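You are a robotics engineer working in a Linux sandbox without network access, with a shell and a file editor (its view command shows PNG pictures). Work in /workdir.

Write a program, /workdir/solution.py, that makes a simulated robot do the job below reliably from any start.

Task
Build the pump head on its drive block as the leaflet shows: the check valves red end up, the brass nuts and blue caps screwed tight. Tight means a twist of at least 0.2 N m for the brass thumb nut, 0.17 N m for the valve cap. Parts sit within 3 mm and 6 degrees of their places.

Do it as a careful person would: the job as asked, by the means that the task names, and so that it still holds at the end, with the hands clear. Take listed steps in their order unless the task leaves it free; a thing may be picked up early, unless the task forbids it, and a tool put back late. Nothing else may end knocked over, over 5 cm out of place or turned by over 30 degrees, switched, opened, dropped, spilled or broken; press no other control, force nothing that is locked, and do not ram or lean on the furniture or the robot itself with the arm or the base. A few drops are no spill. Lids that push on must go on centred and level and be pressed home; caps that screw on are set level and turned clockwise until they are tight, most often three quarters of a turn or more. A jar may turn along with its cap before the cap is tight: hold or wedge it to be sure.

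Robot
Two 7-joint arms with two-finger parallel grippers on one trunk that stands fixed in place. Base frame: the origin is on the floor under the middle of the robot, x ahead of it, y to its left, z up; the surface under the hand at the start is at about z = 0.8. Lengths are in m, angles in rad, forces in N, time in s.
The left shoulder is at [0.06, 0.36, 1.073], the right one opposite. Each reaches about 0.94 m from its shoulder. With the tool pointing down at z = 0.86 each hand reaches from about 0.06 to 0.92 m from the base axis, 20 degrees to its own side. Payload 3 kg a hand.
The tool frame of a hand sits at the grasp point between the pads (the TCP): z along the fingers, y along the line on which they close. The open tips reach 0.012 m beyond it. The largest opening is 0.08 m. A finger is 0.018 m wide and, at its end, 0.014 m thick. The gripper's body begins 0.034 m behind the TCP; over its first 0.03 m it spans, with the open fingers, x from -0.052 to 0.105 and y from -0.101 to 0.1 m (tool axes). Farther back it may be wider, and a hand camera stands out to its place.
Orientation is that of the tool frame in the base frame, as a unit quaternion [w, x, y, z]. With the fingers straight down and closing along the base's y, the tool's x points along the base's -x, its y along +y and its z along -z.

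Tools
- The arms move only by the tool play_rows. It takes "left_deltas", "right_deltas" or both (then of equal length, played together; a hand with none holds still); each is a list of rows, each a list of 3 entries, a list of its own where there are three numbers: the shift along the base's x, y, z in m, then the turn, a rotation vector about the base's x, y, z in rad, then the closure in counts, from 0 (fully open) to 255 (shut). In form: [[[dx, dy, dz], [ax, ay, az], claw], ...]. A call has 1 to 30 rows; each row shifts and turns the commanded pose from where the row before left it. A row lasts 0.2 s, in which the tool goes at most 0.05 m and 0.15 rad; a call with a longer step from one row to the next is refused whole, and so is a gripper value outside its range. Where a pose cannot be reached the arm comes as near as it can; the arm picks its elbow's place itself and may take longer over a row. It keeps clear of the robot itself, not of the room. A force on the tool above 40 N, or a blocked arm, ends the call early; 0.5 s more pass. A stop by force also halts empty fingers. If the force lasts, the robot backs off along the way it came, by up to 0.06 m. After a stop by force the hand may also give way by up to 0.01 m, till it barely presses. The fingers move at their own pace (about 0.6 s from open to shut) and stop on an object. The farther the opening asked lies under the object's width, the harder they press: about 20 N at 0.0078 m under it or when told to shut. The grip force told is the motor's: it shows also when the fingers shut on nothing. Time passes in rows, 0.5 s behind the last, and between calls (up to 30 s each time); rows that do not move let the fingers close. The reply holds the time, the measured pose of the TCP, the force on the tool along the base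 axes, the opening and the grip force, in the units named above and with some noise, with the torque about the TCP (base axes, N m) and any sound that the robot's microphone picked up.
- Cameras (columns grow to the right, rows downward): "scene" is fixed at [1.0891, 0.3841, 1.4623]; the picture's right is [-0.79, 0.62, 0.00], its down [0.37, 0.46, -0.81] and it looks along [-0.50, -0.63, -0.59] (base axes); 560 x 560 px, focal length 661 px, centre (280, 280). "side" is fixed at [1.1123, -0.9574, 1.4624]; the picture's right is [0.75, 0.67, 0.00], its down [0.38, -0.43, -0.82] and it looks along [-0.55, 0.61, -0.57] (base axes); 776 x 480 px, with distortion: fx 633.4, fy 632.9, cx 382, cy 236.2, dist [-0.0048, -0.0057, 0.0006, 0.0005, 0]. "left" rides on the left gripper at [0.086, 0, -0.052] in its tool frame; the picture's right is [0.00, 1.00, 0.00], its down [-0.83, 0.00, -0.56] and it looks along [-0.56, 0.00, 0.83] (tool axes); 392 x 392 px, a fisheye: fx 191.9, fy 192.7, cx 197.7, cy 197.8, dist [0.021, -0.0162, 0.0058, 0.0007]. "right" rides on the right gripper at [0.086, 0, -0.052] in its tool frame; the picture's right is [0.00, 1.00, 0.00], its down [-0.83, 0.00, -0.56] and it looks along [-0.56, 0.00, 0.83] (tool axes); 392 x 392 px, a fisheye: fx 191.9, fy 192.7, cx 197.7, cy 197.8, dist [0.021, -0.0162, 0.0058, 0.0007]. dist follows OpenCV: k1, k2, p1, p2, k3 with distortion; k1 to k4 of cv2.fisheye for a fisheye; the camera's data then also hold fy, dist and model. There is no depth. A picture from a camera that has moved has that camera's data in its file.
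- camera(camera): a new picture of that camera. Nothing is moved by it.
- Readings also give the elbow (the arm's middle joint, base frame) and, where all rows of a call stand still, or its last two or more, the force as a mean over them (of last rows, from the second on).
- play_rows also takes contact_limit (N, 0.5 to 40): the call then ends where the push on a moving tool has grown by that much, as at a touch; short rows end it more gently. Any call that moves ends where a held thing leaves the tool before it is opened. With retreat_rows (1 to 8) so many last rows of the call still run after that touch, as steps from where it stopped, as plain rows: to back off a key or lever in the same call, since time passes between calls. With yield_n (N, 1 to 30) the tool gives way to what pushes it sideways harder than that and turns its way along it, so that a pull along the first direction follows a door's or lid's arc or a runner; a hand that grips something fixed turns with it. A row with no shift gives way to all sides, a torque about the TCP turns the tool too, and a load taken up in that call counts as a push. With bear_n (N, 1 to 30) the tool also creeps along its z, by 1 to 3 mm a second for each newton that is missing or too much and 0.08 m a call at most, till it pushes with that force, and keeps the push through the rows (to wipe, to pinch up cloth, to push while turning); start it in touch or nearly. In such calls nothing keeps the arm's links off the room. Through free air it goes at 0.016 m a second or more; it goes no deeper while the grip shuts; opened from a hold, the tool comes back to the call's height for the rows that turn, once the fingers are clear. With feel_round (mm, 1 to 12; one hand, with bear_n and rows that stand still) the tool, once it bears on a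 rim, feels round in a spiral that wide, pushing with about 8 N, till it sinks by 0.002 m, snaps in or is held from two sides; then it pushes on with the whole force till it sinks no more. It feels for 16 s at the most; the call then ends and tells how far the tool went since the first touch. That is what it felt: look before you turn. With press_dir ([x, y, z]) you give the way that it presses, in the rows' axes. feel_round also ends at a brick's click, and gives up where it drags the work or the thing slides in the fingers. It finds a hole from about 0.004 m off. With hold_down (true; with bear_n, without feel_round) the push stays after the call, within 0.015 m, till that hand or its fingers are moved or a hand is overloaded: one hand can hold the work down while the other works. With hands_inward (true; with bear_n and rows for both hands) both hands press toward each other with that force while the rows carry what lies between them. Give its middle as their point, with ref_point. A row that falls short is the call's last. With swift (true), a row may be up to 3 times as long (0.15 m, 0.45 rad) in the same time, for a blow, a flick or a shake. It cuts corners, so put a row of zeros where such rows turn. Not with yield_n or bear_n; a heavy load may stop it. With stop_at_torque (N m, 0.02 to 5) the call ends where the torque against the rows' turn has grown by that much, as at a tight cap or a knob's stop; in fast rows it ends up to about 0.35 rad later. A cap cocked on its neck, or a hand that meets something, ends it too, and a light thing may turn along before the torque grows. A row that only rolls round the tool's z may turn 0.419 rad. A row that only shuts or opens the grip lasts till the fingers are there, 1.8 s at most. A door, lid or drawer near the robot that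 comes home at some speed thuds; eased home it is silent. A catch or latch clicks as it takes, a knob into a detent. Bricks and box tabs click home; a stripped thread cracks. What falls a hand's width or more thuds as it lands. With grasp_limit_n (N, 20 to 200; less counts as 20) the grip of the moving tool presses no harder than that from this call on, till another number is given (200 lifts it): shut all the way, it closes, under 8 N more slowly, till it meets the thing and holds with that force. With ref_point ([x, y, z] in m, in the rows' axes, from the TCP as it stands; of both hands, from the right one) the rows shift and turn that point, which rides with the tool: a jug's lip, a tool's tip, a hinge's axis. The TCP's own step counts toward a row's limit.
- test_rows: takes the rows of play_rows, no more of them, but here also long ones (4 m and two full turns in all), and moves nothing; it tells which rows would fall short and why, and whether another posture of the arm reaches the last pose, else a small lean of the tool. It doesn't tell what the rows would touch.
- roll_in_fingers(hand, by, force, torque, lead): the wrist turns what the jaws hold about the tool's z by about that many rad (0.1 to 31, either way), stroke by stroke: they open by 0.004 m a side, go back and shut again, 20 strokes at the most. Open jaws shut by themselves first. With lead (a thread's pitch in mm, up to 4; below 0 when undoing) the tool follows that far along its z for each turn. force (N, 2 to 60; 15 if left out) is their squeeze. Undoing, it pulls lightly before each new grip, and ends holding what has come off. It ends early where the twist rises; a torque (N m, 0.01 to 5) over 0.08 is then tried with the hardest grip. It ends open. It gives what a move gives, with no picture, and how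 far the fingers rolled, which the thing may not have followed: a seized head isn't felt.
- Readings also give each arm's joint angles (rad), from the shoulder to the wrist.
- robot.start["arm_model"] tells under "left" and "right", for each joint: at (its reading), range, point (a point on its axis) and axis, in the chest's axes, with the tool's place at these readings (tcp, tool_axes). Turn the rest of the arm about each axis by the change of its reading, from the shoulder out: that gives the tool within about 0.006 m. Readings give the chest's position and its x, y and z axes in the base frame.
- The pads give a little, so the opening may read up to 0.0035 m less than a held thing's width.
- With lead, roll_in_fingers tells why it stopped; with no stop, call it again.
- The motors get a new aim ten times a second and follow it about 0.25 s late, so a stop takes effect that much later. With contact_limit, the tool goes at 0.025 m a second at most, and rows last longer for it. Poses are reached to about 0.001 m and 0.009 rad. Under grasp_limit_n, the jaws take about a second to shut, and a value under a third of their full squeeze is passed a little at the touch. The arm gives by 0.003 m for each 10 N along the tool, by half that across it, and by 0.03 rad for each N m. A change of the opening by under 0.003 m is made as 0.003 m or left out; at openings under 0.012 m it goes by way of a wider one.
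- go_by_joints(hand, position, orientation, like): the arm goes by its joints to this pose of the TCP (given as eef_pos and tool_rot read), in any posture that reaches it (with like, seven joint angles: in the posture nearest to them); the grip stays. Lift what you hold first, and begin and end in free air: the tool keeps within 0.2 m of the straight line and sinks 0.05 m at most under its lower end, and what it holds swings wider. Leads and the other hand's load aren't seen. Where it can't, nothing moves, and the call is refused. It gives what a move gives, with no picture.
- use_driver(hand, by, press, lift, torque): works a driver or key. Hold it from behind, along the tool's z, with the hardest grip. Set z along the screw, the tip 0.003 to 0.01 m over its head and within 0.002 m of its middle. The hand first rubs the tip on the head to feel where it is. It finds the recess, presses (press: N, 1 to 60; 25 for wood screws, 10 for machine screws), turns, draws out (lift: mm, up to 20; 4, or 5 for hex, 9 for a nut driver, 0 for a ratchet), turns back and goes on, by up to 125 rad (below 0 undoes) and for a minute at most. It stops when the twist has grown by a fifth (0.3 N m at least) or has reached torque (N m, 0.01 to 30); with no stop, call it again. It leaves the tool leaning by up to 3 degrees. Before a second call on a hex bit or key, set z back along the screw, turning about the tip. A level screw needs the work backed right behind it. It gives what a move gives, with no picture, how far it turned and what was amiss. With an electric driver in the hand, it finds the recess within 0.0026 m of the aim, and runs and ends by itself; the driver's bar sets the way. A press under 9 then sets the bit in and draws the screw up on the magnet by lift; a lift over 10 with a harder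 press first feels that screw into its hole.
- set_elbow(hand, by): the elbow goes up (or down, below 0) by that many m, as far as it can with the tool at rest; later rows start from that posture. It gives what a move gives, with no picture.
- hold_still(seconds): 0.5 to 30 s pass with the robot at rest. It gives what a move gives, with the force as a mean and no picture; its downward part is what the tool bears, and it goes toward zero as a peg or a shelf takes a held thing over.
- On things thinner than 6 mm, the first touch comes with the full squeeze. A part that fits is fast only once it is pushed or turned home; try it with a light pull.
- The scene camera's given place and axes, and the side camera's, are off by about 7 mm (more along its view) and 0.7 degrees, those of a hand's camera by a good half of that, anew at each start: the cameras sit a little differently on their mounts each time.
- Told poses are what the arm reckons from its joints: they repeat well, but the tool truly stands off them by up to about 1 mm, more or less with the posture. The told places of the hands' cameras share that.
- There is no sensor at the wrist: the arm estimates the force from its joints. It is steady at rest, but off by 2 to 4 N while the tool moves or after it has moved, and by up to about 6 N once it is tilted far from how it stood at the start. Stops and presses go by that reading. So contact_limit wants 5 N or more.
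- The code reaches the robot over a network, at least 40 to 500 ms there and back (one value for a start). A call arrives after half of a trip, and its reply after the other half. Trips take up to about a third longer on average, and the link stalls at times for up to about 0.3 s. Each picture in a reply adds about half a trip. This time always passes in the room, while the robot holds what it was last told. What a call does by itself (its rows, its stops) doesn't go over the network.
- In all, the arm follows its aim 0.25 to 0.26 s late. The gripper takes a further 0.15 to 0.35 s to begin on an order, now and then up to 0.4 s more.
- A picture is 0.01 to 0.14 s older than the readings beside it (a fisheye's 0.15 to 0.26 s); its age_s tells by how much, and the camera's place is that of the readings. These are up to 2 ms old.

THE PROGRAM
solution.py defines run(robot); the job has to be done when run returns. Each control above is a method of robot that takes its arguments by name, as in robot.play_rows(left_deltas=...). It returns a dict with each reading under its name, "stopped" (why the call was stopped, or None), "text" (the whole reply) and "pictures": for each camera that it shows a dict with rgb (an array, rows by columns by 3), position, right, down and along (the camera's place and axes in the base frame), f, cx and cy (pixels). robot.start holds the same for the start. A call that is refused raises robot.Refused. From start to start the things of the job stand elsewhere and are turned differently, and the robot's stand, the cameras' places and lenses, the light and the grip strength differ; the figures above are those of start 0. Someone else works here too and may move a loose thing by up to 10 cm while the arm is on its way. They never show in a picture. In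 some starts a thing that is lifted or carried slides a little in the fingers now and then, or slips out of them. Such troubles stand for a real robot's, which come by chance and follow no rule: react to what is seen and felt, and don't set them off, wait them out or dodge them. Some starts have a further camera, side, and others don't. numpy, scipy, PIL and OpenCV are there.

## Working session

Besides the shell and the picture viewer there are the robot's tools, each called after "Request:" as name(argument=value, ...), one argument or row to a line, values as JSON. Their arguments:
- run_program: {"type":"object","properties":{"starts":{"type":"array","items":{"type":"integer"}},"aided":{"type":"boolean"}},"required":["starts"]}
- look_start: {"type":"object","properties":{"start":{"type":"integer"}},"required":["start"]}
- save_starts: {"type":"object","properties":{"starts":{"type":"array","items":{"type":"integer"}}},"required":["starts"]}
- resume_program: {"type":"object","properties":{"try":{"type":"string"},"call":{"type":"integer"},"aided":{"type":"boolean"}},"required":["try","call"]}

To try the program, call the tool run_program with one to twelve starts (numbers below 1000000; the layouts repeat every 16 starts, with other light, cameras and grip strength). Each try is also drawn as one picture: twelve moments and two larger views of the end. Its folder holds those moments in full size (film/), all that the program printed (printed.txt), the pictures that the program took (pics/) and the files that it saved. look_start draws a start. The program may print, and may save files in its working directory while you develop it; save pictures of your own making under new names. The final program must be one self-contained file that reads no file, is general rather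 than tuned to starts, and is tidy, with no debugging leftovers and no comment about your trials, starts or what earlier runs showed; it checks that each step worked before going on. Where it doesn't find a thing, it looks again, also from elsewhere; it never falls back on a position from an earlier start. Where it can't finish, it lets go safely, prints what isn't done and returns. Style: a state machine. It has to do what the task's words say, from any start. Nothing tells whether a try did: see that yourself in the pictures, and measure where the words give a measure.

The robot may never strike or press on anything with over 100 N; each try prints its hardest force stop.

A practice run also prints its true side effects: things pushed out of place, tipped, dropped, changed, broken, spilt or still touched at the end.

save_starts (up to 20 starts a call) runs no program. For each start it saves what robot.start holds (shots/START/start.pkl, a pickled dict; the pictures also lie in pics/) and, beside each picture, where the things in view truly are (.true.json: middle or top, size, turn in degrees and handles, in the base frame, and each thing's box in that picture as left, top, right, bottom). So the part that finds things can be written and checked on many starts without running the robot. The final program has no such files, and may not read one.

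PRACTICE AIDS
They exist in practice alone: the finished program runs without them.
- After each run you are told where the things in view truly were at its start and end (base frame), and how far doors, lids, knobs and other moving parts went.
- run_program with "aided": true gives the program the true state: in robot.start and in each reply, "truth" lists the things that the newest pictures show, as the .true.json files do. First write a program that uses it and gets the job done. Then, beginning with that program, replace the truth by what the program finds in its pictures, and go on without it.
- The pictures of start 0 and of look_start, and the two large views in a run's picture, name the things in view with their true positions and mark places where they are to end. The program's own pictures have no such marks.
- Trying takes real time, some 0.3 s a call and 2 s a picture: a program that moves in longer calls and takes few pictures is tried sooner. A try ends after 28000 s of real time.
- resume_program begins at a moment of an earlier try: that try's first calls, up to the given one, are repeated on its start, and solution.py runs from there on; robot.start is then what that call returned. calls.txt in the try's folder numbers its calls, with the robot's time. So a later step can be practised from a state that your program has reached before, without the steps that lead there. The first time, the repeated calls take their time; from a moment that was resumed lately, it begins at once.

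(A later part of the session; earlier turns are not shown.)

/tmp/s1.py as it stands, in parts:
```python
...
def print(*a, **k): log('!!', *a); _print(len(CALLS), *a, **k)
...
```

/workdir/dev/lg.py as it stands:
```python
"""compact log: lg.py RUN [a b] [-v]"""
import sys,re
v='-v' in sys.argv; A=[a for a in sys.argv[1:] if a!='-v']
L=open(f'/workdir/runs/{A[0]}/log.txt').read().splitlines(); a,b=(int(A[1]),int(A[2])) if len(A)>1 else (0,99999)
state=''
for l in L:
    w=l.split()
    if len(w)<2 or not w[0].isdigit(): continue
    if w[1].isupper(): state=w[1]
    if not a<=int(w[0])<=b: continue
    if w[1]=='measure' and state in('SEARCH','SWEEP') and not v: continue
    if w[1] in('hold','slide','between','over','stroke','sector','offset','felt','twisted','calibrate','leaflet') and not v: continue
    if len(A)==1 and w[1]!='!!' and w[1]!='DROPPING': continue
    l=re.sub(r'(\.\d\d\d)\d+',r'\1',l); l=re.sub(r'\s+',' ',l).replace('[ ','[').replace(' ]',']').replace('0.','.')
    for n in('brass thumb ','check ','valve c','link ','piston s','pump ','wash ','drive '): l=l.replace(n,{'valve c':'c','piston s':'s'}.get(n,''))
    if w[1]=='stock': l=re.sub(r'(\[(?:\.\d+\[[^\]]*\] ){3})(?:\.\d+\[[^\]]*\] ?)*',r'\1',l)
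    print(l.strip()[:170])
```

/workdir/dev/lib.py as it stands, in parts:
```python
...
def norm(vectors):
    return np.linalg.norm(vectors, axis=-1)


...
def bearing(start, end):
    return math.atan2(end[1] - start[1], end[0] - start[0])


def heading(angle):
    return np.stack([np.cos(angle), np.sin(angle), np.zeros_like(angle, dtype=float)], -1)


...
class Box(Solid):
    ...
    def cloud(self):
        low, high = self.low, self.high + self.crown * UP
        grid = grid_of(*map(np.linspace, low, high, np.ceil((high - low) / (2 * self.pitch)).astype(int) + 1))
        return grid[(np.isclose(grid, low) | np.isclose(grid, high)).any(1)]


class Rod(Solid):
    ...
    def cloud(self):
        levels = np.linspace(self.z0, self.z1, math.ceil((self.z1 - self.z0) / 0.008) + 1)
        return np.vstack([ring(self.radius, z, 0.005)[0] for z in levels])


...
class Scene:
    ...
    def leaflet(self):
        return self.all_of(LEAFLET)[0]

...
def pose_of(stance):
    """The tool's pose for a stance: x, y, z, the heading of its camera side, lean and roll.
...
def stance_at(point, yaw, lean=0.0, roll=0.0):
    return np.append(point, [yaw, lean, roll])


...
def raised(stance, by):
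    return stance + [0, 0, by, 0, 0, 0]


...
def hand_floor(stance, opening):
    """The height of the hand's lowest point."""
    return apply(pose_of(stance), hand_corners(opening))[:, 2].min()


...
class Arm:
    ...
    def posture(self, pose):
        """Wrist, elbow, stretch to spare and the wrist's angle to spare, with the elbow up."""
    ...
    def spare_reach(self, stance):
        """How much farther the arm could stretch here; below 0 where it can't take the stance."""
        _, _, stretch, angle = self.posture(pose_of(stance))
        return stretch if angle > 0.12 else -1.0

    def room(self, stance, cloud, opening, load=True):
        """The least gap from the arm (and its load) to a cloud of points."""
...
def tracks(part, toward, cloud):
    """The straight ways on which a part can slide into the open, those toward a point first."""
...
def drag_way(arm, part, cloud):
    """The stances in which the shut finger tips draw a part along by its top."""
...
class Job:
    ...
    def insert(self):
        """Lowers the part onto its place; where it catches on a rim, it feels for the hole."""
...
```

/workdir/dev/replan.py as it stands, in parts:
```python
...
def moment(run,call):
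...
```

Request:
run_program(
  starts=[128,129,130,131,133,135,137,139,140,141,142,143],
)

```text
start 128: the program ran to its end; ended at 2234 s after 1741 calls; force stops 0; side effects: none; picture: runs/041_start128/film.png
truly, at the start (base frame, m): pump drive block middle [0.619, -0.279, 0.852], turned 94.0 degrees; wash plate middle [0.785, -0.439, 0.809], turned -46.0 degrees; pump head middle [0.604, -0.436, 0.821], turned 10.0 degrees; piston middle [0.595, -0.059, 0.839], turned 89.0 degrees; piston seal middle [0.702, 0.065, 0.804], turned -74.0 degrees; check valve middle [0.745, -0.029, 0.812], turned -171.0 degrees; piston middle [0.595, -0.014, 0.839], turned 89.0 degrees; piston seal middle [0.447, -0.086, 0.804], turned -173.0 degrees; check valve middle [0.464, 0.067, 0.812], turned -112.0 degrees; link capillary middle [0.48, -0.117, 0.823], turned -107.0 degrees; brass thumb nut middle [0.68, -0.011, 0.808], turned -44.0 degrees; valve cap middle [0.731, -0.246, 0.813], turned -17.0 degrees; brass thumb nut middle [0.52, -0.225, 0.808], turned -12.0 degrees; valve cap middle [0.803, -0.079, 0.813], turned -148.0 degrees; piston holder middle [0.596, 0.016, 0.81], turned 89.0 degrees; leaflet middle [0.395, -0.581, 0.933], turned 86.0 degrees
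truly, at the end (base frame, m): pump drive block middle [0.617, -0.279, 0.852], turned 93.0 degrees; wash plate middle [0.617, -0.278, 0.859], turned 93.0 degrees; pump head middle [0.617, -0.278, 0.889], turned 93.0 degrees; piston middle [0.618, -0.304, 0.859], turned 59.0 degrees; piston seal middle [0.616, -0.254, 0.872], turned -120.0 degrees; check valve middle [0.618, -0.304, 0.908], turned 163.0 degrees; piston middle [0.615, -0.254, 0.859], turned 150.0 degrees; piston seal middle [0.618, -0.303, 0.872], turned 116.0 degrees; check valve middle [0.615, -0.254, 0.908], turned -153.0 degrees; link capillary middle [0.617, -0.278, 0.945], turned 93.0 degrees; brass thumb nut middle [0.613, -0.211, 0.904], turned -152.0 degrees; valve cap middle [0.618, -0.303, 0.917], turned -37.0 degrees; brass thumb nut middle [0.621, -0.347, 0.904], turned 1.0 degrees; valve cap middle [0.615, -0.253, 0.917], turned 177.0 degrees; leaflet middle [0.395, -0.581, 0.933], turned 86.0 degrees
144 carry: the piston has left the fingers
196 the piston is not where it was
255 set_down: the piston has left the fingers
432 carry: the piston seal has left the fingers
727 carry: the brass thumb nut has left the fingers
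793 the brass thumb nut has slid in the fingers
1430 done: all parts are seated, and the nuts and caps took their twist

start 129: the program ran to its end; ended at 2051 s after 1567 calls; force stops 0; side effects: none; picture: runs/041_start129/film.png
truly, at the start (base frame, m): pump drive block middle [0.665, -0.298, 0.852], turned -67.0 degrees; wash plate middle [0.819, -0.367, 0.809], turned 91.0 degrees; pump head middle [0.612, -0.525, 0.821], turned 67.0 degrees; piston middle [0.535, -0.092, 0.839], turned 124.0 degrees; piston seal middle [0.899, 0.037, 0.804], turned 69.0 degrees; check valve middle [0.827, -0.142, 0.812], turned 143.0 degrees; piston middle [0.51, -0.054, 0.839], turned 124.0 degrees; piston seal middle [0.927, -0.228, 0.804], turned 151.0 degrees; check valve middle [0.547, 0.198, 0.812], turned 43.0 degrees; link capillary middle [0.673, 0.132, 0.823], turned -164.0 degrees; brass thumb nut middle [0.727, -0.111, 0.808], turned 102.0 degrees; valve cap middle [0.902, 0.141, 0.813], turned -106.0 degrees; brass thumb nut middle [0.61, -0.035, 0.808], turned 127.0 degrees; valve cap middle [0.835, -0.22, 0.813], turned 128.0 degrees; leaflet middle [0.434, -0.412, 0.933], turned 89.0 degrees; check valve holder middle [0.7, 0.01, 0.807], turned 90.0 degrees
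truly, at the end (base frame, m): pump drive block middle [0.662, -0.299, 0.852], turned -69.0 degrees; wash plate middle [0.662, -0.3, 0.859], turned 111.0 degrees; pump head middle [0.662, -0.299, 0.889], turned 111.0 degrees; piston middle [0.671, -0.323, 0.859], turned 97.0 degrees; piston seal middle [0.671, -0.323, 0.872], turned 75.0 degrees; check valve middle [0.671, -0.323, 0.908], turned 135.0 degrees; piston middle [0.653, -0.276, 0.859], turned 96.0 degrees; piston seal middle [0.653, -0.276, 0.872], turned -174.0 degrees; check valve middle [0.652, -0.276, 0.908], turned 5.0 degrees; link capillary middle [0.662, -0.299, 0.945], turned 111.0 degrees; brass thumb nut middle [0.687, -0.362, 0.904], turned 43.0 degrees; valve cap middle [0.653, -0.276, 0.917], turned -139.0 degrees; brass thumb nut middle [0.637, -0.236, 0.904], turned 75.0 degrees; valve cap middle [0.671, -0.322, 0.917], turned 97.0 degrees; leaflet middle [0.433, -0.412, 0.933], turned 88.0 degrees
404 pick: the brass thumb nut is not between the fingers
1348 done: all parts are seated, and the nuts and caps took their twist

start 130: the program ran to its end; ended at 997 s after 744 calls; force stops 0; side effects: none; picture: runs/041_start130/film.png
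truly, at the start (base frame, m): pump drive block middle [0.662, -0.306, 0.852], turned 89.0 degrees; wash plate middle [0.944, -0.438, 0.809], turned 89.0 degrees; pump head middle [0.614, -0.616, 0.821], turned -66.0 degrees; piston middle [0.552, -0.127, 0.839], turned 97.0 degrees; piston seal middle [0.575, -0.273, 0.804], turned 159.0 degrees; check valve middle [0.79, -0.197, 0.812], turned -168.0 degrees; piston middle [0.546, -0.083, 0.839], turned 97.0 degrees; piston seal middle [0.751, -0.029, 0.804], turned 46.0 degrees; check valve middle [0.613, 0.044, 0.812], turned 151.0 degrees; link capillary middle [0.599, 0.134, 0.823], turned 13.0 degrees; brass thumb nut middle [0.767, -0.368, 0.808], turned 124.0 degrees; valve cap middle [0.816, -0.131, 0.813], turned -144.0 degrees; brass thumb nut middle [0.582, -0.451, 0.808], turned 131.0 degrees; valve cap middle [0.78, -0.444, 0.813], turned -106.0 degrees; leaflet middle [0.421, -0.482, 0.933], turned 89.0 degrees; piston holder middle [0.542, -0.053, 0.81], turned 97.0 degrees
truly, at the end (base frame, m): pump drive block middle [0.662, -0.306, 0.852], turned 89.0 degrees; wash plate middle [0.944, -0.438, 0.809], turned 89.0 degrees; pump head middle [0.614, -0.616, 0.821], turned -66.0 degrees; piston middle [0.662, -0.281, 0.859], turned 106.0 degrees; piston seal middle [0.575, -0.273, 0.804], turned 159.0 degrees; check valve middle [0.79, -0.197, 0.812], turned -168.0 degrees; piston middle [0.661, -0.331, 0.859], turned 79.0 degrees; piston seal middle [0.751, -0.029, 0.804], turned 46.0 degrees; check valve middle [0.613, 0.044, 0.812], turned 151.0 degrees; link capillary middle [0.599, 0.134, 0.823], turned 13.0 degrees; brass thumb nut middle [0.767, -0.368, 0.808], turned 124.0 degrees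; valve cap middle [0.816, -0.131, 0.813], turned -144.0 degrees; brass thumb nut middle [0.582, -0.451, 0.808], turned 131.0 degrees; valve cap middle [0.78, -0.444, 0.813], turned -106.0 degrees; leaflet middle [0.421, -0.482, 0.933], turned 89.0 degrees
111 carry: the piston has left the fingers
256 drag: the right arm has no clear way
268 drag: the right arm has no clear way
279 drag: the right arm has no clear way
290 drag: the right arm has no clear way
301 drag: the right arm has no clear way
312 drag: the right arm has no clear way
323 drag: the right arm has no clear way
334 drag: the right arm has no clear way
345 drag: the right arm has no clear way
356 drag: the right arm has no clear way
367 drag: the right arm has no clear way
378 drag: the right arm has no clear way
389 drag: the right arm has no clear way
400 drag: the right arm has no clear way
411 drag: the right arm has no clear way
422 drag: the right arm has no clear way
433 drag: the right arm has no clear way
444 drag: the right arm has no clear way
455 drag: the right arm has no clear way
466 drag: the right arm has no clear way
477 drag: the right arm has no clear way
488 drag: the right arm has no clear way
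499 drag: the right arm has no clear way
510 drag: the right arm has no clear way
534 not done: a wash plate is not fitted; a piston seal is not fitted; a piston seal is not fitted; a pump head is not fitted; a brass thumb nut is not fitted; a brass thumb nut is not fitted; a check valve is not fitted; a check valve is not fitted; a valve cap is not fitted; a valve cap is not fitted; a link capillary is not fitted

start 131: the program ran to its end; ended at 2023 s after 1608 calls; force stops 0; side effects: none; picture: runs/041_start131/film.png
truly, at the start (base frame, m): pump drive block middle [0.653, -0.193, 0.852], turned 108.0 degrees; wash plate middle [0.933, -0.281, 0.809], turned 15.0 degrees; pump head middle [0.628, -0.478, 0.821], turned 53.0 degrees; piston middle [0.574, -0.013, 0.839], turned 81.0 degrees; piston seal middle [0.726, 0.185, 0.804], turned 38.0 degrees; check valve middle [0.788, -0.029, 0.812], turned 64.0 degrees; piston middle [0.581, 0.032, 0.839], turned 81.0 degrees; piston seal middle [0.886, -0.021, 0.804], turned 0.0 degrees; check valve middle [0.847, 0.064, 0.812], turned -137.0 degrees; link capillary middle [0.672, 0.141, 0.823], turned 5.0 degrees; brass thumb nut middle [0.862, -0.19, 0.808], turned -14.0 degrees; valve cap middle [0.777, -0.104, 0.813], turned -104.0 degrees; brass thumb nut middle [0.477, -0.126, 0.808], turned -159.0 degrees; valve cap middle [0.796, -0.263, 0.813], turned 73.0 degrees; leaflet middle [0.428, -0.369, 0.933], turned 90.0 degrees; piston holder middle [0.586, 0.061, 0.81], turned 81.0 degrees
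truly, at the end (base frame, m): pump drive block middle [0.651, -0.194, 0.852], turned 106.0 degrees; wash plate middle [0.65, -0.194, 0.859], turned 106.0 degrees; pump head middle [0.65, -0.194, 0.889], turned 106.0 degrees; piston middle [0.658, -0.218, 0.859], turned 62.0 degrees; piston seal middle [0.643, -0.17, 0.872], turned 9.0 degrees; check valve middle [0.657, -0.218, 0.908], turned 50.0 degrees; piston middle [0.643, -0.17, 0.859], turned 61.0 degrees; piston seal middle [0.657, -0.218, 0.872], turned -121.0 degrees; check valve middle [0.643, -0.17, 0.908], turned -151.0 degrees; link capillary middle [0.65, -0.194, 0.945], turned -74.0 degrees; brass thumb nut middle [0.631, -0.129, 0.904], turned -28.0 degrees; valve cap middle [0.657, -0.218, 0.917], turned -127.0 degrees; brass thumb nut middle [0.67, -0.259, 0.904], turned 155.0 degrees; valve cap middle [0.643, -0.17, 0.917], turned 64.0 degrees; leaflet middle [0.426, -0.369, 0.933], turned 89.0 degrees
612 pick: the brass thumb nut is not between the fingers
1287 the link capillary has slid in the fingers
1380 done: all parts are seated, and the nuts and caps took their twist

start 133: the program ran to its end; ended at 2167 s after 1582 calls; force stops 0; side effects: none; picture: runs/041_start133/film.png
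truly, at the start (base frame, m): pump drive block middle [0.67, -0.13, 0.852], turned 90.0 degrees; wash plate middle [0.809, -0.452, 0.809], turned 177.0 degrees; pump head middle [0.608, -0.398, 0.821], turned 108.0 degrees; piston middle [0.646, 0.03, 0.839], turned 91.0 degrees; piston seal middle [0.553, 0.08, 0.804], turned 142.0 degrees; check valve middle [0.772, -0.093, 0.812], turned 150.0 degrees; piston middle [0.645, 0.075, 0.839], turned 91.0 degrees; piston seal middle [0.768, 0.209, 0.804], turned 153.0 degrees; check valve middle [0.728, 0.122, 0.812], turned -152.0 degrees; link capillary middle [0.853, 0.061, 0.823], turned 71.0 degrees; brass thumb nut middle [0.553, -0.113, 0.808], turned -176.0 degrees; valve cap middle [0.787, -0.153, 0.813], turned -4.0 degrees; brass thumb nut middle [0.774, -0.005, 0.808], turned -145.0 degrees; valve cap middle [0.825, -0.073, 0.813], turned -9.0 degrees; leaflet middle [0.433, -0.417, 0.933], turned 94.0 degrees; piston holder middle [0.645, 0.105, 0.81], turned 91.0 degrees
truly, at the end (base frame, m): pump drive block middle [0.668, -0.13, 0.852], turned 90.0 degrees; wash plate middle [0.668, -0.131, 0.859], turned -90.0 degrees; pump head middle [0.668, -0.13, 0.889], turned 90.0 degrees; piston middle [0.668, -0.155, 0.859], turned 75.0 degrees; piston seal middle [0.668, -0.156, 0.872], turned 111.0 degrees; check valve middle [0.669, -0.155, 0.908], turned 61.0 degrees; piston middle [0.668, -0.105, 0.859], turned 75.0 degrees; piston seal middle [0.668, -0.106, 0.872], turned 124.0 degrees; check valve middle [0.669, -0.105, 0.908], turned 179.0 degrees; link capillary middle [0.668, -0.13, 0.945], turned -90.0 degrees; brass thumb nut middle [0.668, -0.198, 0.904], turned -174.0 degrees; valve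 cap middle [0.669, -0.155, 0.917], turned -9.0 degrees; brass thumb nut middle [0.668, -0.062, 0.904], turned 168.0 degrees; valve cap middle [0.668, -0.105, 0.917], turned -133.0 degrees; leaflet middle [0.433, -0.417, 0.933], turned 94.0 degrees
345 pick: the brass thumb nut is not between the fingers
1363 done: all parts are seated, and the nuts and caps took their twist

start 135: the program ran to its end; ended at 2727 s after 1532 calls; force stops 0; side effects: none; picture: runs/041_start135/film.png
truly, at the start (base frame, m): pump drive block middle [0.727, -0.25, 0.852], turned -166.0 degrees; wash plate middle [0.639, -0.625, 0.809], turned -154.0 degrees; pump head middle [0.676, -0.466, 0.821], turned 58.0 degrees; piston middle [0.543, -0.051, 0.839], turned 93.0 degrees; piston seal middle [0.609, 0.004, 0.804], turned 15.0 degrees; check valve middle [0.595, -0.101, 0.812], turned 44.0 degrees; piston middle [0.541, -0.006, 0.839], turned 93.0 degrees; piston seal middle [0.58, -0.154, 0.804], turned -80.0 degrees; check valve middle [0.906, -0.088, 0.812], turned 130.0 degrees; link capillary middle [0.751, -0.024, 0.823], turned 4.0 degrees; brass thumb nut middle [0.573, -0.194, 0.808], turned -108.0 degrees; valve cap middle [0.401, 0.033, 0.813], turned 47.0 degrees; brass thumb nut middle [0.748, -0.068, 0.808], turned 147.0 degrees; valve cap middle [0.632, 0.057, 0.813], turned -30.0 degrees; leaflet middle [0.44, -0.523, 0.933], turned 90.0 degrees; piston holder middle [0.539, 0.024, 0.81], turned 93.0 degrees
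truly, at the end (base frame, m): pump drive block middle [0.726, -0.251, 0.852], turned -167.0 degrees; wash plate middle [0.727, -0.251, 0.859], turned -166.0 degrees; pump head middle [0.727, -0.251, 0.889], turned 13.0 degrees; piston middle [0.702, -0.257, 0.859], turned 67.0 degrees; piston seal middle [0.75, -0.245, 0.872], turned -17.0 degrees; check valve middle [0.702, -0.257, 0.908], turned 28.0 degrees; piston middle [0.751, -0.245, 0.859], turned 73.0 degrees; piston seal middle [0.702, -0.257, 0.872], turned -81.0 degrees; check valve middle [0.751, -0.246, 0.908], turned 142.0 degrees; link capillary middle [0.726, -0.251, 0.945], turned 13.0 degrees; brass thumb nut middle [0.66, -0.267, 0.904], turned -163.0 degrees; valve cap middle [0.751, -0.246, 0.917], turned -4.0 degrees; brass thumb nut middle [0.792, -0.235, 0.904], turned 114.0 degrees; valve cap middle [0.702, -0.257, 0.917], turned -70.0 degrees; leaflet middle [0.442, -0.523, 0.933], turned 90.0 degrees
250 pick: the piston seal is not between the fingers
1320 done: all parts are seated, and the nuts and caps took their twist

start 137: the program ran to its end; ended at 1935 s after 1571 calls; force stops 0; side effects: none; picture: runs/041_start137/film.png
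truly, at the start (base frame, m): pump drive block middle [0.713, -0.225, 0.852], turned -116.0 degrees; wash plate middle [0.592, -0.464, 0.809], turned -97.0 degrees; pump head middle [0.66, -0.54, 0.821], turned 84.0 degrees; piston middle [0.606, -0.048, 0.839], turned 95.0 degrees; piston seal middle [0.538, -0.057, 0.804], turned 29.0 degrees; check valve middle [0.662, -0.401, 0.812], turned -114.0 degrees; piston middle [0.602, -0.003, 0.839], turned 95.0 degrees; piston seal middle [0.849, 0.141, 0.804], turned -74.0 degrees; check valve middle [0.874, 0.016, 0.812], turned -29.0 degrees; link capillary middle [0.694, 0.069, 0.823], turned -15.0 degrees; brass thumb nut middle [0.919, -0.185, 0.808], turned 53.0 degrees; valve cap middle [0.563, -0.101, 0.813], turned -13.0 degrees; brass thumb nut middle [0.562, -0.213, 0.808], turned -74.0 degrees; valve cap middle [0.519, -0.008, 0.813], turned -78.0 degrees; leaflet middle [0.428, -0.428, 0.933], turned 90.0 degrees; piston holder middle [0.6, 0.026, 0.81], turned 95.0 degrees
truly, at the end (base frame, m): pump drive block middle [0.712, -0.226, 0.852], turned -117.0 degrees; wash plate middle [0.712, -0.226, 0.859], turned -117.0 degrees; pump head middle [0.712, -0.225, 0.889], turned 63.0 degrees; piston middle [0.701, -0.248, 0.859], turned 78.0 degrees; piston seal middle [0.701, -0.248, 0.872], turned 17.0 degrees; check valve middle [0.701, -0.248, 0.908], turned -96.0 degrees; piston middle [0.723, -0.203, 0.859], turned 74.0 degrees; piston seal middle [0.723, -0.203, 0.872], turned -101.0 degrees; check valve middle [0.724, -0.203, 0.908], turned -70.0 degrees; link capillary middle [0.712, -0.226, 0.945], turned -117.0 degrees; brass thumb nut middle [0.743, -0.165, 0.904], turned 140.0 degrees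; valve cap middle [0.701, -0.248, 0.917], turned -46.0 degrees; brass thumb nut middle [0.681, -0.286, 0.904], turned -105.0 degrees; valve cap middle [0.724, -0.203, 0.917], turned -113.0 degrees; leaflet middle [0.427, -0.427, 0.933], turned 90.0 degrees
1292 the link capillary has turned in the fingers
1358 done: all parts are seated, and the nuts and caps took their twist

start 139: the program ran to its end; ended at 2346 s after 1692 calls; force stops 0; side effects: none; picture: runs/041_start139/film.png
truly, at the start (base frame, m): pump drive block middle [0.544, -0.11, 0.852], turned 4.0 degrees; wash plate middle [0.803, -0.198, 0.809], turned 156.0 degrees; pump head middle [0.834, -0.11, 0.821], turned -179.0 degrees; piston middle [0.62, 0.033, 0.839], turned 97.0 degrees; piston seal middle [0.684, 0.203, 0.804], turned 6.0 degrees; check valve middle [0.73, -0.102, 0.812], turned -147.0 degrees; piston middle [0.615, 0.078, 0.839], turned 97.0 degrees; piston seal middle [0.793, -0.04, 0.804], turned 47.0 degrees; check valve middle [0.741, 0.033, 0.812], turned 110.0 degrees; link capillary middle [0.877, -0.037, 0.823], turned -42.0 degrees; brass thumb nut middle [0.641, -0.228, 0.808], turned 105.0 degrees; valve cap middle [0.69, -0.113, 0.813], turned -33.0 degrees; brass thumb nut middle [0.67, -0.341, 0.808], turned 17.0 degrees; valve cap middle [0.482, 0.104, 0.813], turned -8.0 degrees; leaflet middle [0.421, -0.414, 0.933], turned 89.0 degrees; piston holder middle [0.611, 0.108, 0.81], turned 97.0 degrees
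truly, at the end (base frame, m): pump drive block middle [0.542, -0.112, 0.852], turned 2.0 degrees; wash plate middle [0.543, -0.113, 0.859], turned -178.0 degrees; pump head middle [0.543, -0.112, 0.889], turned -178.0 degrees; piston middle [0.518, -0.113, 0.859], turned 78.0 degrees; piston seal middle [0.567, -0.111, 0.872], turned -36.0 degrees; check valve middle [0.518, -0.113, 0.908], turned -130.0 degrees; piston middle [0.567, -0.111, 0.859], turned 78.0 degrees; piston seal middle [0.518, -0.113, 0.872], turned -56.0 degrees; check valve middle [0.568, -0.112, 0.908], turned 22.0 degrees; link capillary middle [0.543, -0.112, 0.945], turned 2.0 degrees; brass thumb nut middle [0.475, -0.115, 0.904], turned 91.0 degrees; valve cap middle [0.518, -0.113, 0.917], turned -16.0 degrees; brass thumb nut middle [0.61, -0.109, 0.904], turned 10.0 degrees; valve cap middle [0.568, -0.111, 0.917], turned -61.0 degrees; leaflet middle [0.421, -0.414, 0.933], turned 89.0 degrees
1451 the link capillary has turned in the fingers
1493 done: all parts are seated, and the nuts and caps took their twist

start 140: the program ran to its end; ended at 2048 s after 1622 calls; force stops 0; side effects: none; picture: runs/041_start140/film.png
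truly, at the start (base frame, m): pump drive block middle [0.677, -0.166, 0.852], turned -65.0 degrees; wash plate middle [0.884, -0.432, 0.809], turned 9.0 degrees; pump head middle [0.626, -0.497, 0.821], turned 15.0 degrees; piston middle [0.61, 0.005, 0.839], turned 90.0 degrees; piston seal middle [0.526, -0.092, 0.804], turned 8.0 degrees; check valve middle [0.805, -0.099, 0.812], turned 141.0 degrees; piston middle [0.61, 0.05, 0.839], turned 90.0 degrees; piston seal middle [0.758, 0.064, 0.804], turned -38.0 degrees; check valve middle [0.676, 0.112, 0.812], turned -161.0 degrees; link capillary middle [0.548, 0.056, 0.823], turned 167.0 degrees; brass thumb nut middle [0.734, -0.375, 0.808], turned 105.0 degrees; valve cap middle [0.934, -0.301, 0.813], turned 20.0 degrees; brass thumb nut middle [0.759, -0.316, 0.808], turned -28.0 degrees; valve cap middle [0.87, -0.129, 0.813], turned 119.0 degrees; leaflet middle [0.415, -0.415, 0.933], turned 91.0 degrees; piston holder middle [0.61, 0.08, 0.81], turned 90.0 degrees
truly, at the end (base frame, m): pump drive block middle [0.674, -0.167, 0.852], turned -66.0 degrees; wash plate middle [0.674, -0.167, 0.859], turned 114.0 degrees; pump head middle [0.674, -0.167, 0.889], turned 114.0 degrees; piston middle [0.685, -0.189, 0.859], turned 72.0 degrees; piston seal middle [0.684, -0.189, 0.872], turned 7.0 degrees; check valve middle [0.684, -0.19, 0.908], turned 150.0 degrees; piston middle [0.664, -0.144, 0.859], turned 66.0 degrees; piston seal middle [0.664, -0.144, 0.872], turned -87.0 degrees; check valve middle [0.664, -0.144, 0.908], turned 134.0 degrees; link capillary middle [0.674, -0.167, 0.945], turned 114.0 degrees; brass thumb nut middle [0.646, -0.105, 0.904], turned 104.0 degrees; valve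 cap middle [0.664, -0.144, 0.917], turned 2.0 degrees; brass thumb nut middle [0.702, -0.229, 0.904], turned -82.0 degrees; valve cap middle [0.684, -0.19, 0.917], turned 133.0 degrees; leaflet middle [0.415, -0.415, 0.933], turned 91.0 degrees
301 carry: the piston seal has left the fingers
342 pick: the piston seal is not between the fingers
1382 done: all parts are seated, and the nuts and caps took their twist

start 141: the program ran to its end; ended at 2225 s after 1610 calls; force stops 0; side effects: none; picture: runs/041_start141/film.png
truly, at the start (base frame, m): pump drive block middle [0.601, -0.089, 0.852], turned 142.0 degrees; wash plate middle [0.705, -0.243, 0.809], turned 9.0 degrees; pump head middle [0.675, -0.368, 0.821], turned 90.0 degrees; piston middle [0.587, 0.089, 0.839], turned 94.0 degrees; piston seal middle [0.74, 0.267, 0.804], turned 23.0 degrees; check valve middle [0.534, 0.172, 0.812], turned 151.0 degrees; piston middle [0.584, 0.134, 0.839], turned 94.0 degrees; piston seal middle [0.499, 0.197, 0.804], turned 176.0 degrees; check valve middle [0.437, 0.163, 0.812], turned 50.0 degrees; link capillary middle [0.683, 0.256, 0.823], turned -51.0 degrees; brass thumb nut middle [0.505, -0.381, 0.808], turned 52.0 degrees; valve cap middle [0.791, -0.048, 0.813], turned 158.0 degrees; brass thumb nut middle [0.552, -0.33, 0.808], turned 2.0 degrees; valve cap middle [0.865, 0.169, 0.813], turned 152.0 degrees; leaflet middle [0.365, -0.315, 0.933], turned 90.0 degrees; piston holder middle [0.582, 0.164, 0.81], turned 94.0 degrees
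truly, at the end (base frame, m): pump drive block middle [0.6, -0.09, 0.852], turned 142.0 degrees; wash plate middle [0.599, -0.09, 0.859], turned 142.0 degrees; pump head middle [0.599, -0.09, 0.889], turned 142.0 degrees; piston middle [0.619, -0.105, 0.859], turned 95.0 degrees; piston seal middle [0.58, -0.075, 0.872], turned -2.0 degrees; check valve middle [0.618, -0.106, 0.908], turned 173.0 degrees; piston middle [0.58, -0.074, 0.859], turned 85.0 degrees; piston seal middle [0.619, -0.106, 0.872], turned 167.0 degrees; check valve middle [0.579, -0.075, 0.908], turned 13.0 degrees; link capillary middle [0.599, -0.09, 0.945], turned -38.0 degrees; brass thumb nut middle [0.546, -0.048, 0.904], turned -77.0 degrees; valve cap middle [0.619, -0.105, 0.917], turned 128.0 degrees; brass thumb nut middle [0.653, -0.132, 0.904], turned -8.0 degrees; valve cap middle [0.579, -0.074, 0.917], turned 121.0 degrees; leaflet middle [0.365, -0.315, 0.933], turned 90.0 degrees
246 pick: the piston seal is not between the fingers
306 carry: the piston seal has left the fingers
418 carry: the brass thumb nut has left the fingers
456 carry: the brass thumb nut has left the fingers
1358 done: all parts are seated, and the nuts and caps took their twist

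start 142: the program ran to its end; ended at 2091 s after 1584 calls; force stops 0; side effects: none; picture: runs/041_start142/film.png
truly, at the start (base frame, m): pump drive block middle [0.682, -0.243, 0.852], turned 105.0 degrees; wash plate middle [0.729, -0.471, 0.809], turned -50.0 degrees; pump head middle [0.623, -0.562, 0.821], turned -83.0 degrees; piston middle [0.61, -0.045, 0.839], turned 90.0 degrees; piston seal middle [0.53, -0.012, 0.804], turned -46.0 degrees; check valve middle [0.864, -0.117, 0.812], turned -82.0 degrees; piston middle [0.61, 0.0, 0.839], turned 90.0 degrees; piston seal middle [0.428, -0.017, 0.804], turned 123.0 degrees; check valve middle [0.719, 0.139, 0.812], turned 125.0 degrees; link capillary middle [0.665, 0.003, 0.823], turned -96.0 degrees; brass thumb nut middle [0.827, -0.304, 0.808], turned 122.0 degrees; valve cap middle [0.821, -0.076, 0.813], turned 82.0 degrees; brass thumb nut middle [0.547, -0.381, 0.808], turned 177.0 degrees; valve cap middle [0.831, -0.256, 0.813], turned 22.0 degrees; leaflet middle [0.416, -0.406, 0.933], turned 90.0 degrees; piston holder middle [0.61, 0.03, 0.81], turned 90.0 degrees
truly, at the end (base frame, m): pump drive block middle [0.68, -0.244, 0.852], turned 105.0 degrees; wash plate middle [0.679, -0.244, 0.859], turned 105.0 degrees; pump head middle [0.68, -0.243, 0.889], turned -75.0 degrees; piston middle [0.673, -0.219, 0.859], turned 59.0 degrees; piston seal middle [0.686, -0.268, 0.872], turned -62.0 degrees; check valve middle [0.686, -0.267, 0.908], turned -63.0 degrees; piston middle [0.686, -0.268, 0.859], turned 72.0 degrees; piston seal middle [0.673, -0.22, 0.872], turned 93.0 degrees; check valve middle [0.673, -0.219, 0.908], turned 111.0 degrees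; link capillary middle [0.68, -0.243, 0.945], turned -75.0 degrees; brass thumb nut middle [0.697, -0.309, 0.904], turned 108.0 degrees; valve cap middle [0.674, -0.219, 0.917], turned 86.0 degrees; brass thumb nut middle [0.662, -0.178, 0.904], turned 162.0 degrees; valve cap middle [0.686, -0.267, 0.917], turned 46.0 degrees; leaflet middle [0.416, -0.406, 0.933], turned 90.0 degrees
113 carry: the piston has left the fingers
1366 done: all parts are seated, and the nuts and caps took their twist

start 143: the program ran to its end; ended at 2452 s after 1518 calls; force stops 0; side effects: none; picture: runs/041_start143/film.png
truly, at the start (base frame, m): pump drive block middle [0.791, -0.375, 0.852], turned -26.0 degrees; wash plate middle [0.611, -0.592, 0.809], turned 107.0 degrees; pump head middle [0.616, -0.284, 0.821], turned -94.0 degrees; piston middle [0.543, -0.049, 0.839], turned 61.0 degrees; piston seal middle [0.488, -0.221, 0.804], turned -126.0 degrees; check valve middle [0.736, -0.12, 0.818], turned 70.0 degrees; piston middle [0.565, -0.009, 0.839], turned 61.0 degrees; piston seal middle [0.798, 0.081, 0.804], turned -70.0 degrees; check valve middle [0.736, 0.103, 0.812], turned 117.0 degrees; link capillary middle [0.546, -0.11, 0.823], turned 156.0 degrees; brass thumb nut middle [0.9, -0.525, 0.808], turned 27.0 degrees; valve cap middle [0.88, -0.179, 0.813], turned 2.0 degrees; brass thumb nut middle [0.79, -0.226, 0.808], turned -12.0 degrees; valve cap middle [0.918, -0.064, 0.813], turned -107.0 degrees; piston holder middle [0.579, 0.017, 0.81], turned 61.0 degrees; leaflet middle [0.425, -0.481, 0.933], turned 91.0 degrees
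truly, at the end (base frame, m): pump drive block middle [0.791, -0.376, 0.852], turned -27.0 degrees; wash plate middle [0.791, -0.376, 0.859], turned -27.0 degrees; pump head middle [0.791, -0.376, 0.889], turned 153.0 degrees; piston middle [0.813, -0.387, 0.859], turned 17.0 degrees; piston seal middle [0.813, -0.387, 0.872], turned -165.0 degrees; check valve middle [0.813, -0.387, 0.908], turned 49.0 degrees; piston middle [0.769, -0.364, 0.859], turned 19.0 degrees; piston seal middle [0.769, -0.364, 0.872], turned -111.0 degrees; check valve middle [0.769, -0.365, 0.908], turned 90.0 degrees; link capillary middle [0.791, -0.376, 0.945], turned 153.0 degrees; brass thumb nut middle [0.73, -0.345, 0.904], turned 47.0 degrees; valve cap middle [0.813, -0.387, 0.917], turned -35.0 degrees; brass thumb nut middle [0.852, -0.406, 0.904], turned -56.0 degrees; valve cap middle [0.769, -0.365, 0.917], turned -173.0 degrees; leaflet middle [0.426, -0.48, 0.933], turned 91.0 degrees
1246 the link capillary has turned in the fingers
1310 done: all parts are seated, and the nuts and caps took their twist
```

```bash
cd /workdir; python dev/lg.py 041_start130 200 270 | cut -c1-170; grep -c . /tmp/b2.txt; grep -c ^OK /tmp/b2.txt; grep BAD /tmp/b2.txt | cut -c1-210; tail -1 /tmp/b2.txt
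```

```text
209 CARRY t387 piston@[.796 -.521 .824]/134.4
215 measure block [.1 -.1 -.1] merit .66 [#72 #73 #74]
215 INSERT t396 piston@[.662 -.280 .929]/149.0
220 insert .035 -.300
220 LET_GO t405 piston@[.662 -.280 .835]/149.5
221 INSPECT t406 piston@[.662 -.281 .836]/149.4
229 measure block [-. .1 .3] merit .63 [#76 #77 #78]
229 seated .644 [.000 .000 -.000] [#76 #77 #78]
229 PLAN t416 plate@[.944 -.437 .8]/88.6
229 MOVE_LEAFLET t416 plate@[.944 -.437 .8]/88.6
235 views [#79 #80 #81]
239 pinch [.469 -.280 .890 -2.520 .950 1.034] .003 [1.000 -5.300 .200]
240 slid .003 [1.100 -2.600 .300]
248 views [#82 #83 #84]
248 PLAN t468 plate@[.944 -.437 .8]/88.6
248 DRAG t468 plate@[.944 -.437 .8]/88.6
255 measure plate [.1 -1.2 .6] merit .84 [#85 #86 #87]
256 !! drag: the right arm has no clear way
256 RECOVER t487 plate@[.944 -.438 .8]/88.7
257 SEARCH t489 plate@[.944 -.438 .8]/88.7
268 PLAN t501 plate@[.945 -.438 .8]/88.7
268 DRAG t501 plate@[.945 -.438 .8]/88.7
268 !! drag: the right arm has no clear way
268 RECOVER t501 plate@[.945 -.438 .8]/88.7
269 SEARCH t510 plate@[.945 -.438 .8]/88.7
401
394
BAD 1116 L12 plate t3.1 z0 at[ 0.862 -0.357] blk[0.251 0.087] gap41 177s r:w32,l0.35>0.35,r-0.0,t3.1 r:w32,l0.00>-0.00,r0.0,t3.1 r:w32,l0.00>-0.00,r0.0,t3.1 r:w32,l0.00>-0.00,r0.0,t3.1 r:w32,l0.00>-0.00,r0.0,t3
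BAD 1201 L1 cap t1.6 z0 at[0.998 0.037] blk[-0.178  0.437] gap295 5s LEAFLET STUCK
BAD 1228 L12 cap t1.6 z0 at[ 0.975 -0.337] blk[0.28  0.198] gap213 4s LEAFLET STUCK
BAD 1321 L9 head t3.1 z0 at[ 0.611 -0.507] blk[0.298 0.032] gap12 65s r:w32,l0.00>-0.00,r0.0,t3.1 r:w32,l0.00>-0.00,r0.0,t3.1 r:w32,l0.00>-0.00,r0.0,t3.1 r:w32,l0.00>-0.00,r0.0,t3.1 r:w32,l0.00>-0.00,r0.0,t3.1 
BAD 1391 L15 nut t3.1 z0 at[ 0.966 -0.485] blk[ 0.206 -0.022] gap93 10s LEAFLET STUCK
BAD 1399 L7 valve t1.6 z0 at[ 0.966 -0.057] blk[-0.278 -0.13 ] gap174 4s LEAFLET STUCK
[(('cap', False), 2), (('cap', True), 56), (('capillary', True), 30), (('head', False), 1), (('head', True), 32), (('nut', False), 1), (('nut', True), 62), (('piston', True), 57), (('plate', False), 1), (('plate', True), 26), (('seal', True), 71), (('valve', False), 1), (('valve', True), 60)]
```

```bash
cd /workdir; export OMP_NUM_THREADS=1; cat dev/calls.py | head -20; python dev/calls.py 041_start130 248 270 | cut -c1-220; cat > /tmp/t.py <<'E'
import sys; sys.path.insert(0,'/workdir/dev')
from replan import *
j=moment('041_start130',268); arm=j.arms[1]; cloud=j.scene.cloud(); w=S.drag_way(arm,j.part,j.scene.cloud(j.part)); print(w[0],w[-1],j.scene.leaflet.middle)
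for by in (0,.015,.04,.06,.08): s=S.raised(w[0],by); print(by,arm.spare_reach(s),arm.room(s,cloud,0.),arm.room(s,cloud,.08),arm.posture(S.pose_of(s))[1])
E
python /tmp/t.py
```

```text
import sys; sys.path.insert(0,'/workdir/dev')
from data import *
np.set_printoptions(precision=3,suppress=True,linewidth=200)
C=pickle.load(open(sys.argv[1]+'/calls.pkl','rb')); a,b=int(sys.argv[2]),int(sys.argv[3]) if len(sys.argv)>3 else None
for i,c in list(enumerate(C))[a:b]:
    r=c['reply']; s=c['side']
    if c['control']=='camera': print(i,'look',c['tag']); continue
    if s+'_force' not in r: print(i,c['control'],r['text'][:200]); continue
    rows=c['args'].get(s+'_deltas',[])
    print(i,c['control'][:4],s[0],len(rows),{k:v for k,v in c['args'].items() if 'deltas' not in k and k!='hand'} or '',f"t{r['time_s']:.0f}",stance_of(c['pose']),'miss',((c['pose'][:3,3]-c['aim'][:3,3])*1e3).round(1),'F',r[s+'_force'],'w',r[s+'_grip_width'],'q',np.round(r[s+'_joint angles'],2) if len(sys.argv)>4 else '',(r['stopped'] or '')[:90])
[ 0.943 -0.439  0.833  0.435  0.9    0.   ] [ 0.873 -0.433  0.833  0.435  0.9    0.   ] [ 0.372 -0.882  0.932]
0 0.016682232616229475 0.0010449954843158218 0.0009275063026674413 [ 0.384 -0.397  1.088]
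0.015 0.01961358545013603 0.015093910523511712 0.015046660719753283 [ 0.383 -0.397  1.101]
0.04 0.0239390149480595 0.02 0.02 [ 0.381 -0.398  1.12 ]
0.06 0.026870913063121393 0.02 0.02 [ 0.378 -0.398  1.134]
0.08 -1.0 0.02 0.02 [ 0.376 -0.398  1.147]Traceback (most recent call last):
  File "/workdir/dev/calls.py", line 4, in <module>
    C=pickle.load(open(sys.argv[1]+'/calls.pkl','rb')); a,b=int(sys.argv[2]),int(sys.argv[3]) if len(sys.argv)>3 else None
                  ~~~~^^^^^^^^^^^^^^^^^^^^^^^^^^^^^^^
FileNotFoundError: [Errno 2] No such file or directory: '041_start130/calls.pkl'
```

```bash
cd /workdir; export OMP_NUM_THREADS=1; python dev/calls.py runs/041_start130 248 258 | cut -c1-220; cat > /tmp/t.py <<'E'
import sys; sys.path.insert(0,'/workdir/dev')
from replan import *
for call in (248,268):
  j=moment('041_start130',call); arm=j.arms[1]; p=j.part; cloud=j.scene.cloud(p); top=p.middle+[0,0,.009]; o=S.bearing(arm.shoulder,top)
  print([(round(float(S.norm(t[-1])),2),round(math.atan2(t[-1][1],t[-1][0]),2)) for t in S.tracks(p,arm.shoulder,cloud)][:8])
  for turn in (0,.26,-.26):
    for lean in np.arange(.3,.91,.1):
        s=S.stance_at(top+.004*S.heading(o+turn),o+turn,lean); s=S.raised(s,top[2]-S.hand_floor(s,0.)); e=s+[-.07,0,0,0,0,0]
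        print(turn,round(lean,1),np.array([arm.spare_reach(S.raised(x,b)) for x in (s,e) for b in (-.004,.06)]),np.array([arm.room(S.raised(x,b),cloud,0.) for x in (s,e) for b in (0,.03)]))
E
python /tmp/t.py | head -23
```

```text
248 play r 1  t475 [ 0.382 -0.617  1.186 -1.728  0.302  0.001] miss [-0.8 -1.   0. ] F [2.1, -0.8, -1.3] w 0.08 q  
249 play r 19  t480 [ 0.886 -0.393  0.893 -0.087  0.5    0.002] miss [ 503.   223.3 -292.4] F [1.4, -1.5, -2.1] w 0.08 q  
250 look drag
251 play r 5  t482 [ 0.879 -0.472  0.893 -0.087  0.5    0.002] miss [ -7.2 -80.3   0.3] F [1.1, -2.1, 0.4] w 0.08 q  
252 look drag
253 play r 5  t484 [ 0.942 -0.439  0.893 -0.089  0.502  0.   ] miss [62.8 33.2  0.3] F [-0.3, -0.5, -1.9] w 0.08 q  
254 look drag
255 play r 1 {'grasp_limit_n': 200} t487 [ 0.942 -0.439  0.893 -0.089  0.502  0.002] miss [-0.5 -1.3  0.4] F [-0.2, -0.4, -1.8] w 0.0 q  
256 play r 6  t489 [ 0.942 -0.438  0.943 -0.089  0.502  0.002] miss [ 0.2  0.8 50.1] F [1.5, 0.7, -2.4] w 0.0 q  
257 play r 1  t490 [ 0.942 -0.438  0.943 -0.089  0.502  0.002] miss [0.2 0.8 0. ] F [1.4, 0.5, -2.2] w 0.08 q  
[(0.07, 3.05), (0.05, 3.05), (0.09, 3.05), (0.07, -2.97), (0.07, 2.79), (0.09, 2.53), (0.09, 2.79), (0.09, -2.97)]
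0 0.3 [-0.031 -0.027  0.038  0.042] [0.02 0.02 0.02 0.02]
0 0.4 [-0.016 -0.011  0.053  0.058] [0.02 0.02 0.02 0.02]
0 0.5 [-0.004  0.003  0.065  0.072] [0.02 0.02 0.02 0.02]
0 0.6 [0.006 0.015 0.075 0.084] [ 0.02  0.02 -0.    0.02]
0 0.7 [0.014 0.024 0.082 0.093] [ 0.01   0.02  -0.022  0.005]
0 0.8 [0.018 0.03  0.086 0.099] [-0.005  0.019 -0.044 -0.017]
0 0.9 [ 0.02   0.034 -1.    -1.   ] [-0.022  0.002 -0.057 -0.04 ]
0.26 0.3 [-0.033 -0.029  0.037  0.04 ] [0.02 0.02 0.02 0.02]
0.26 0.4 [-0.018 -0.014  0.051  0.056] [0.02 0.02 0.02 0.02]
0.26 0.5 [-0.006  0.    -1.    -1.   ] [0.02 0.02 0.02 0.02]
0.26 0.6 [-1. -1. -1. -1.] [0.02  0.02  0.019 0.02 ]
0.26 0.7 [-1. -1. -1. -1.] [0.02  0.02  0.003 0.02 ]
0.26 0.8 [-1. -1. -1. -1.] [ 0.02   0.02  -0.013  0.01 ]
0.26 0.9 [-1. -1. -1. -1.] [ 0.02   0.02  -0.023 -0.001]
-0.26 0.3 [-0.033 -0.029  0.037  0.041] [0.02 0.02 0.02 0.02]
-0.26 0.4 [-0.018 -0.014  0.051  0.056] [0.02 0.02 0.02 0.02]
-0.26 0.5 [-0.006  0.     0.063  0.07 ] [0.02  0.02  0.016 0.02 ]
-0.26 0.6 [0.004 0.012 0.072 0.081] [ 0.013  0.02  -0.01   0.017]
-0.26 0.7 [0.011 0.021 0.078 0.089] [-0.006  0.019 -0.038 -0.011]
-0.26 0.8 [0.016 0.027 0.081 0.094] [-0.03  -0.007 -0.056 -0.04 ]
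-0.26 0.9 [ 0.017  0.03  -1.     0.096] [-0.054 -0.036 -0.041 -0.042]
[(0.07, 3.05), (0.09, 3.05), (0.05, 3.05), (0.07, -2.97), (0.07, 2.79), (0.09, 2.79), (0.09, 2.53), (0.09, -2.97)]
```

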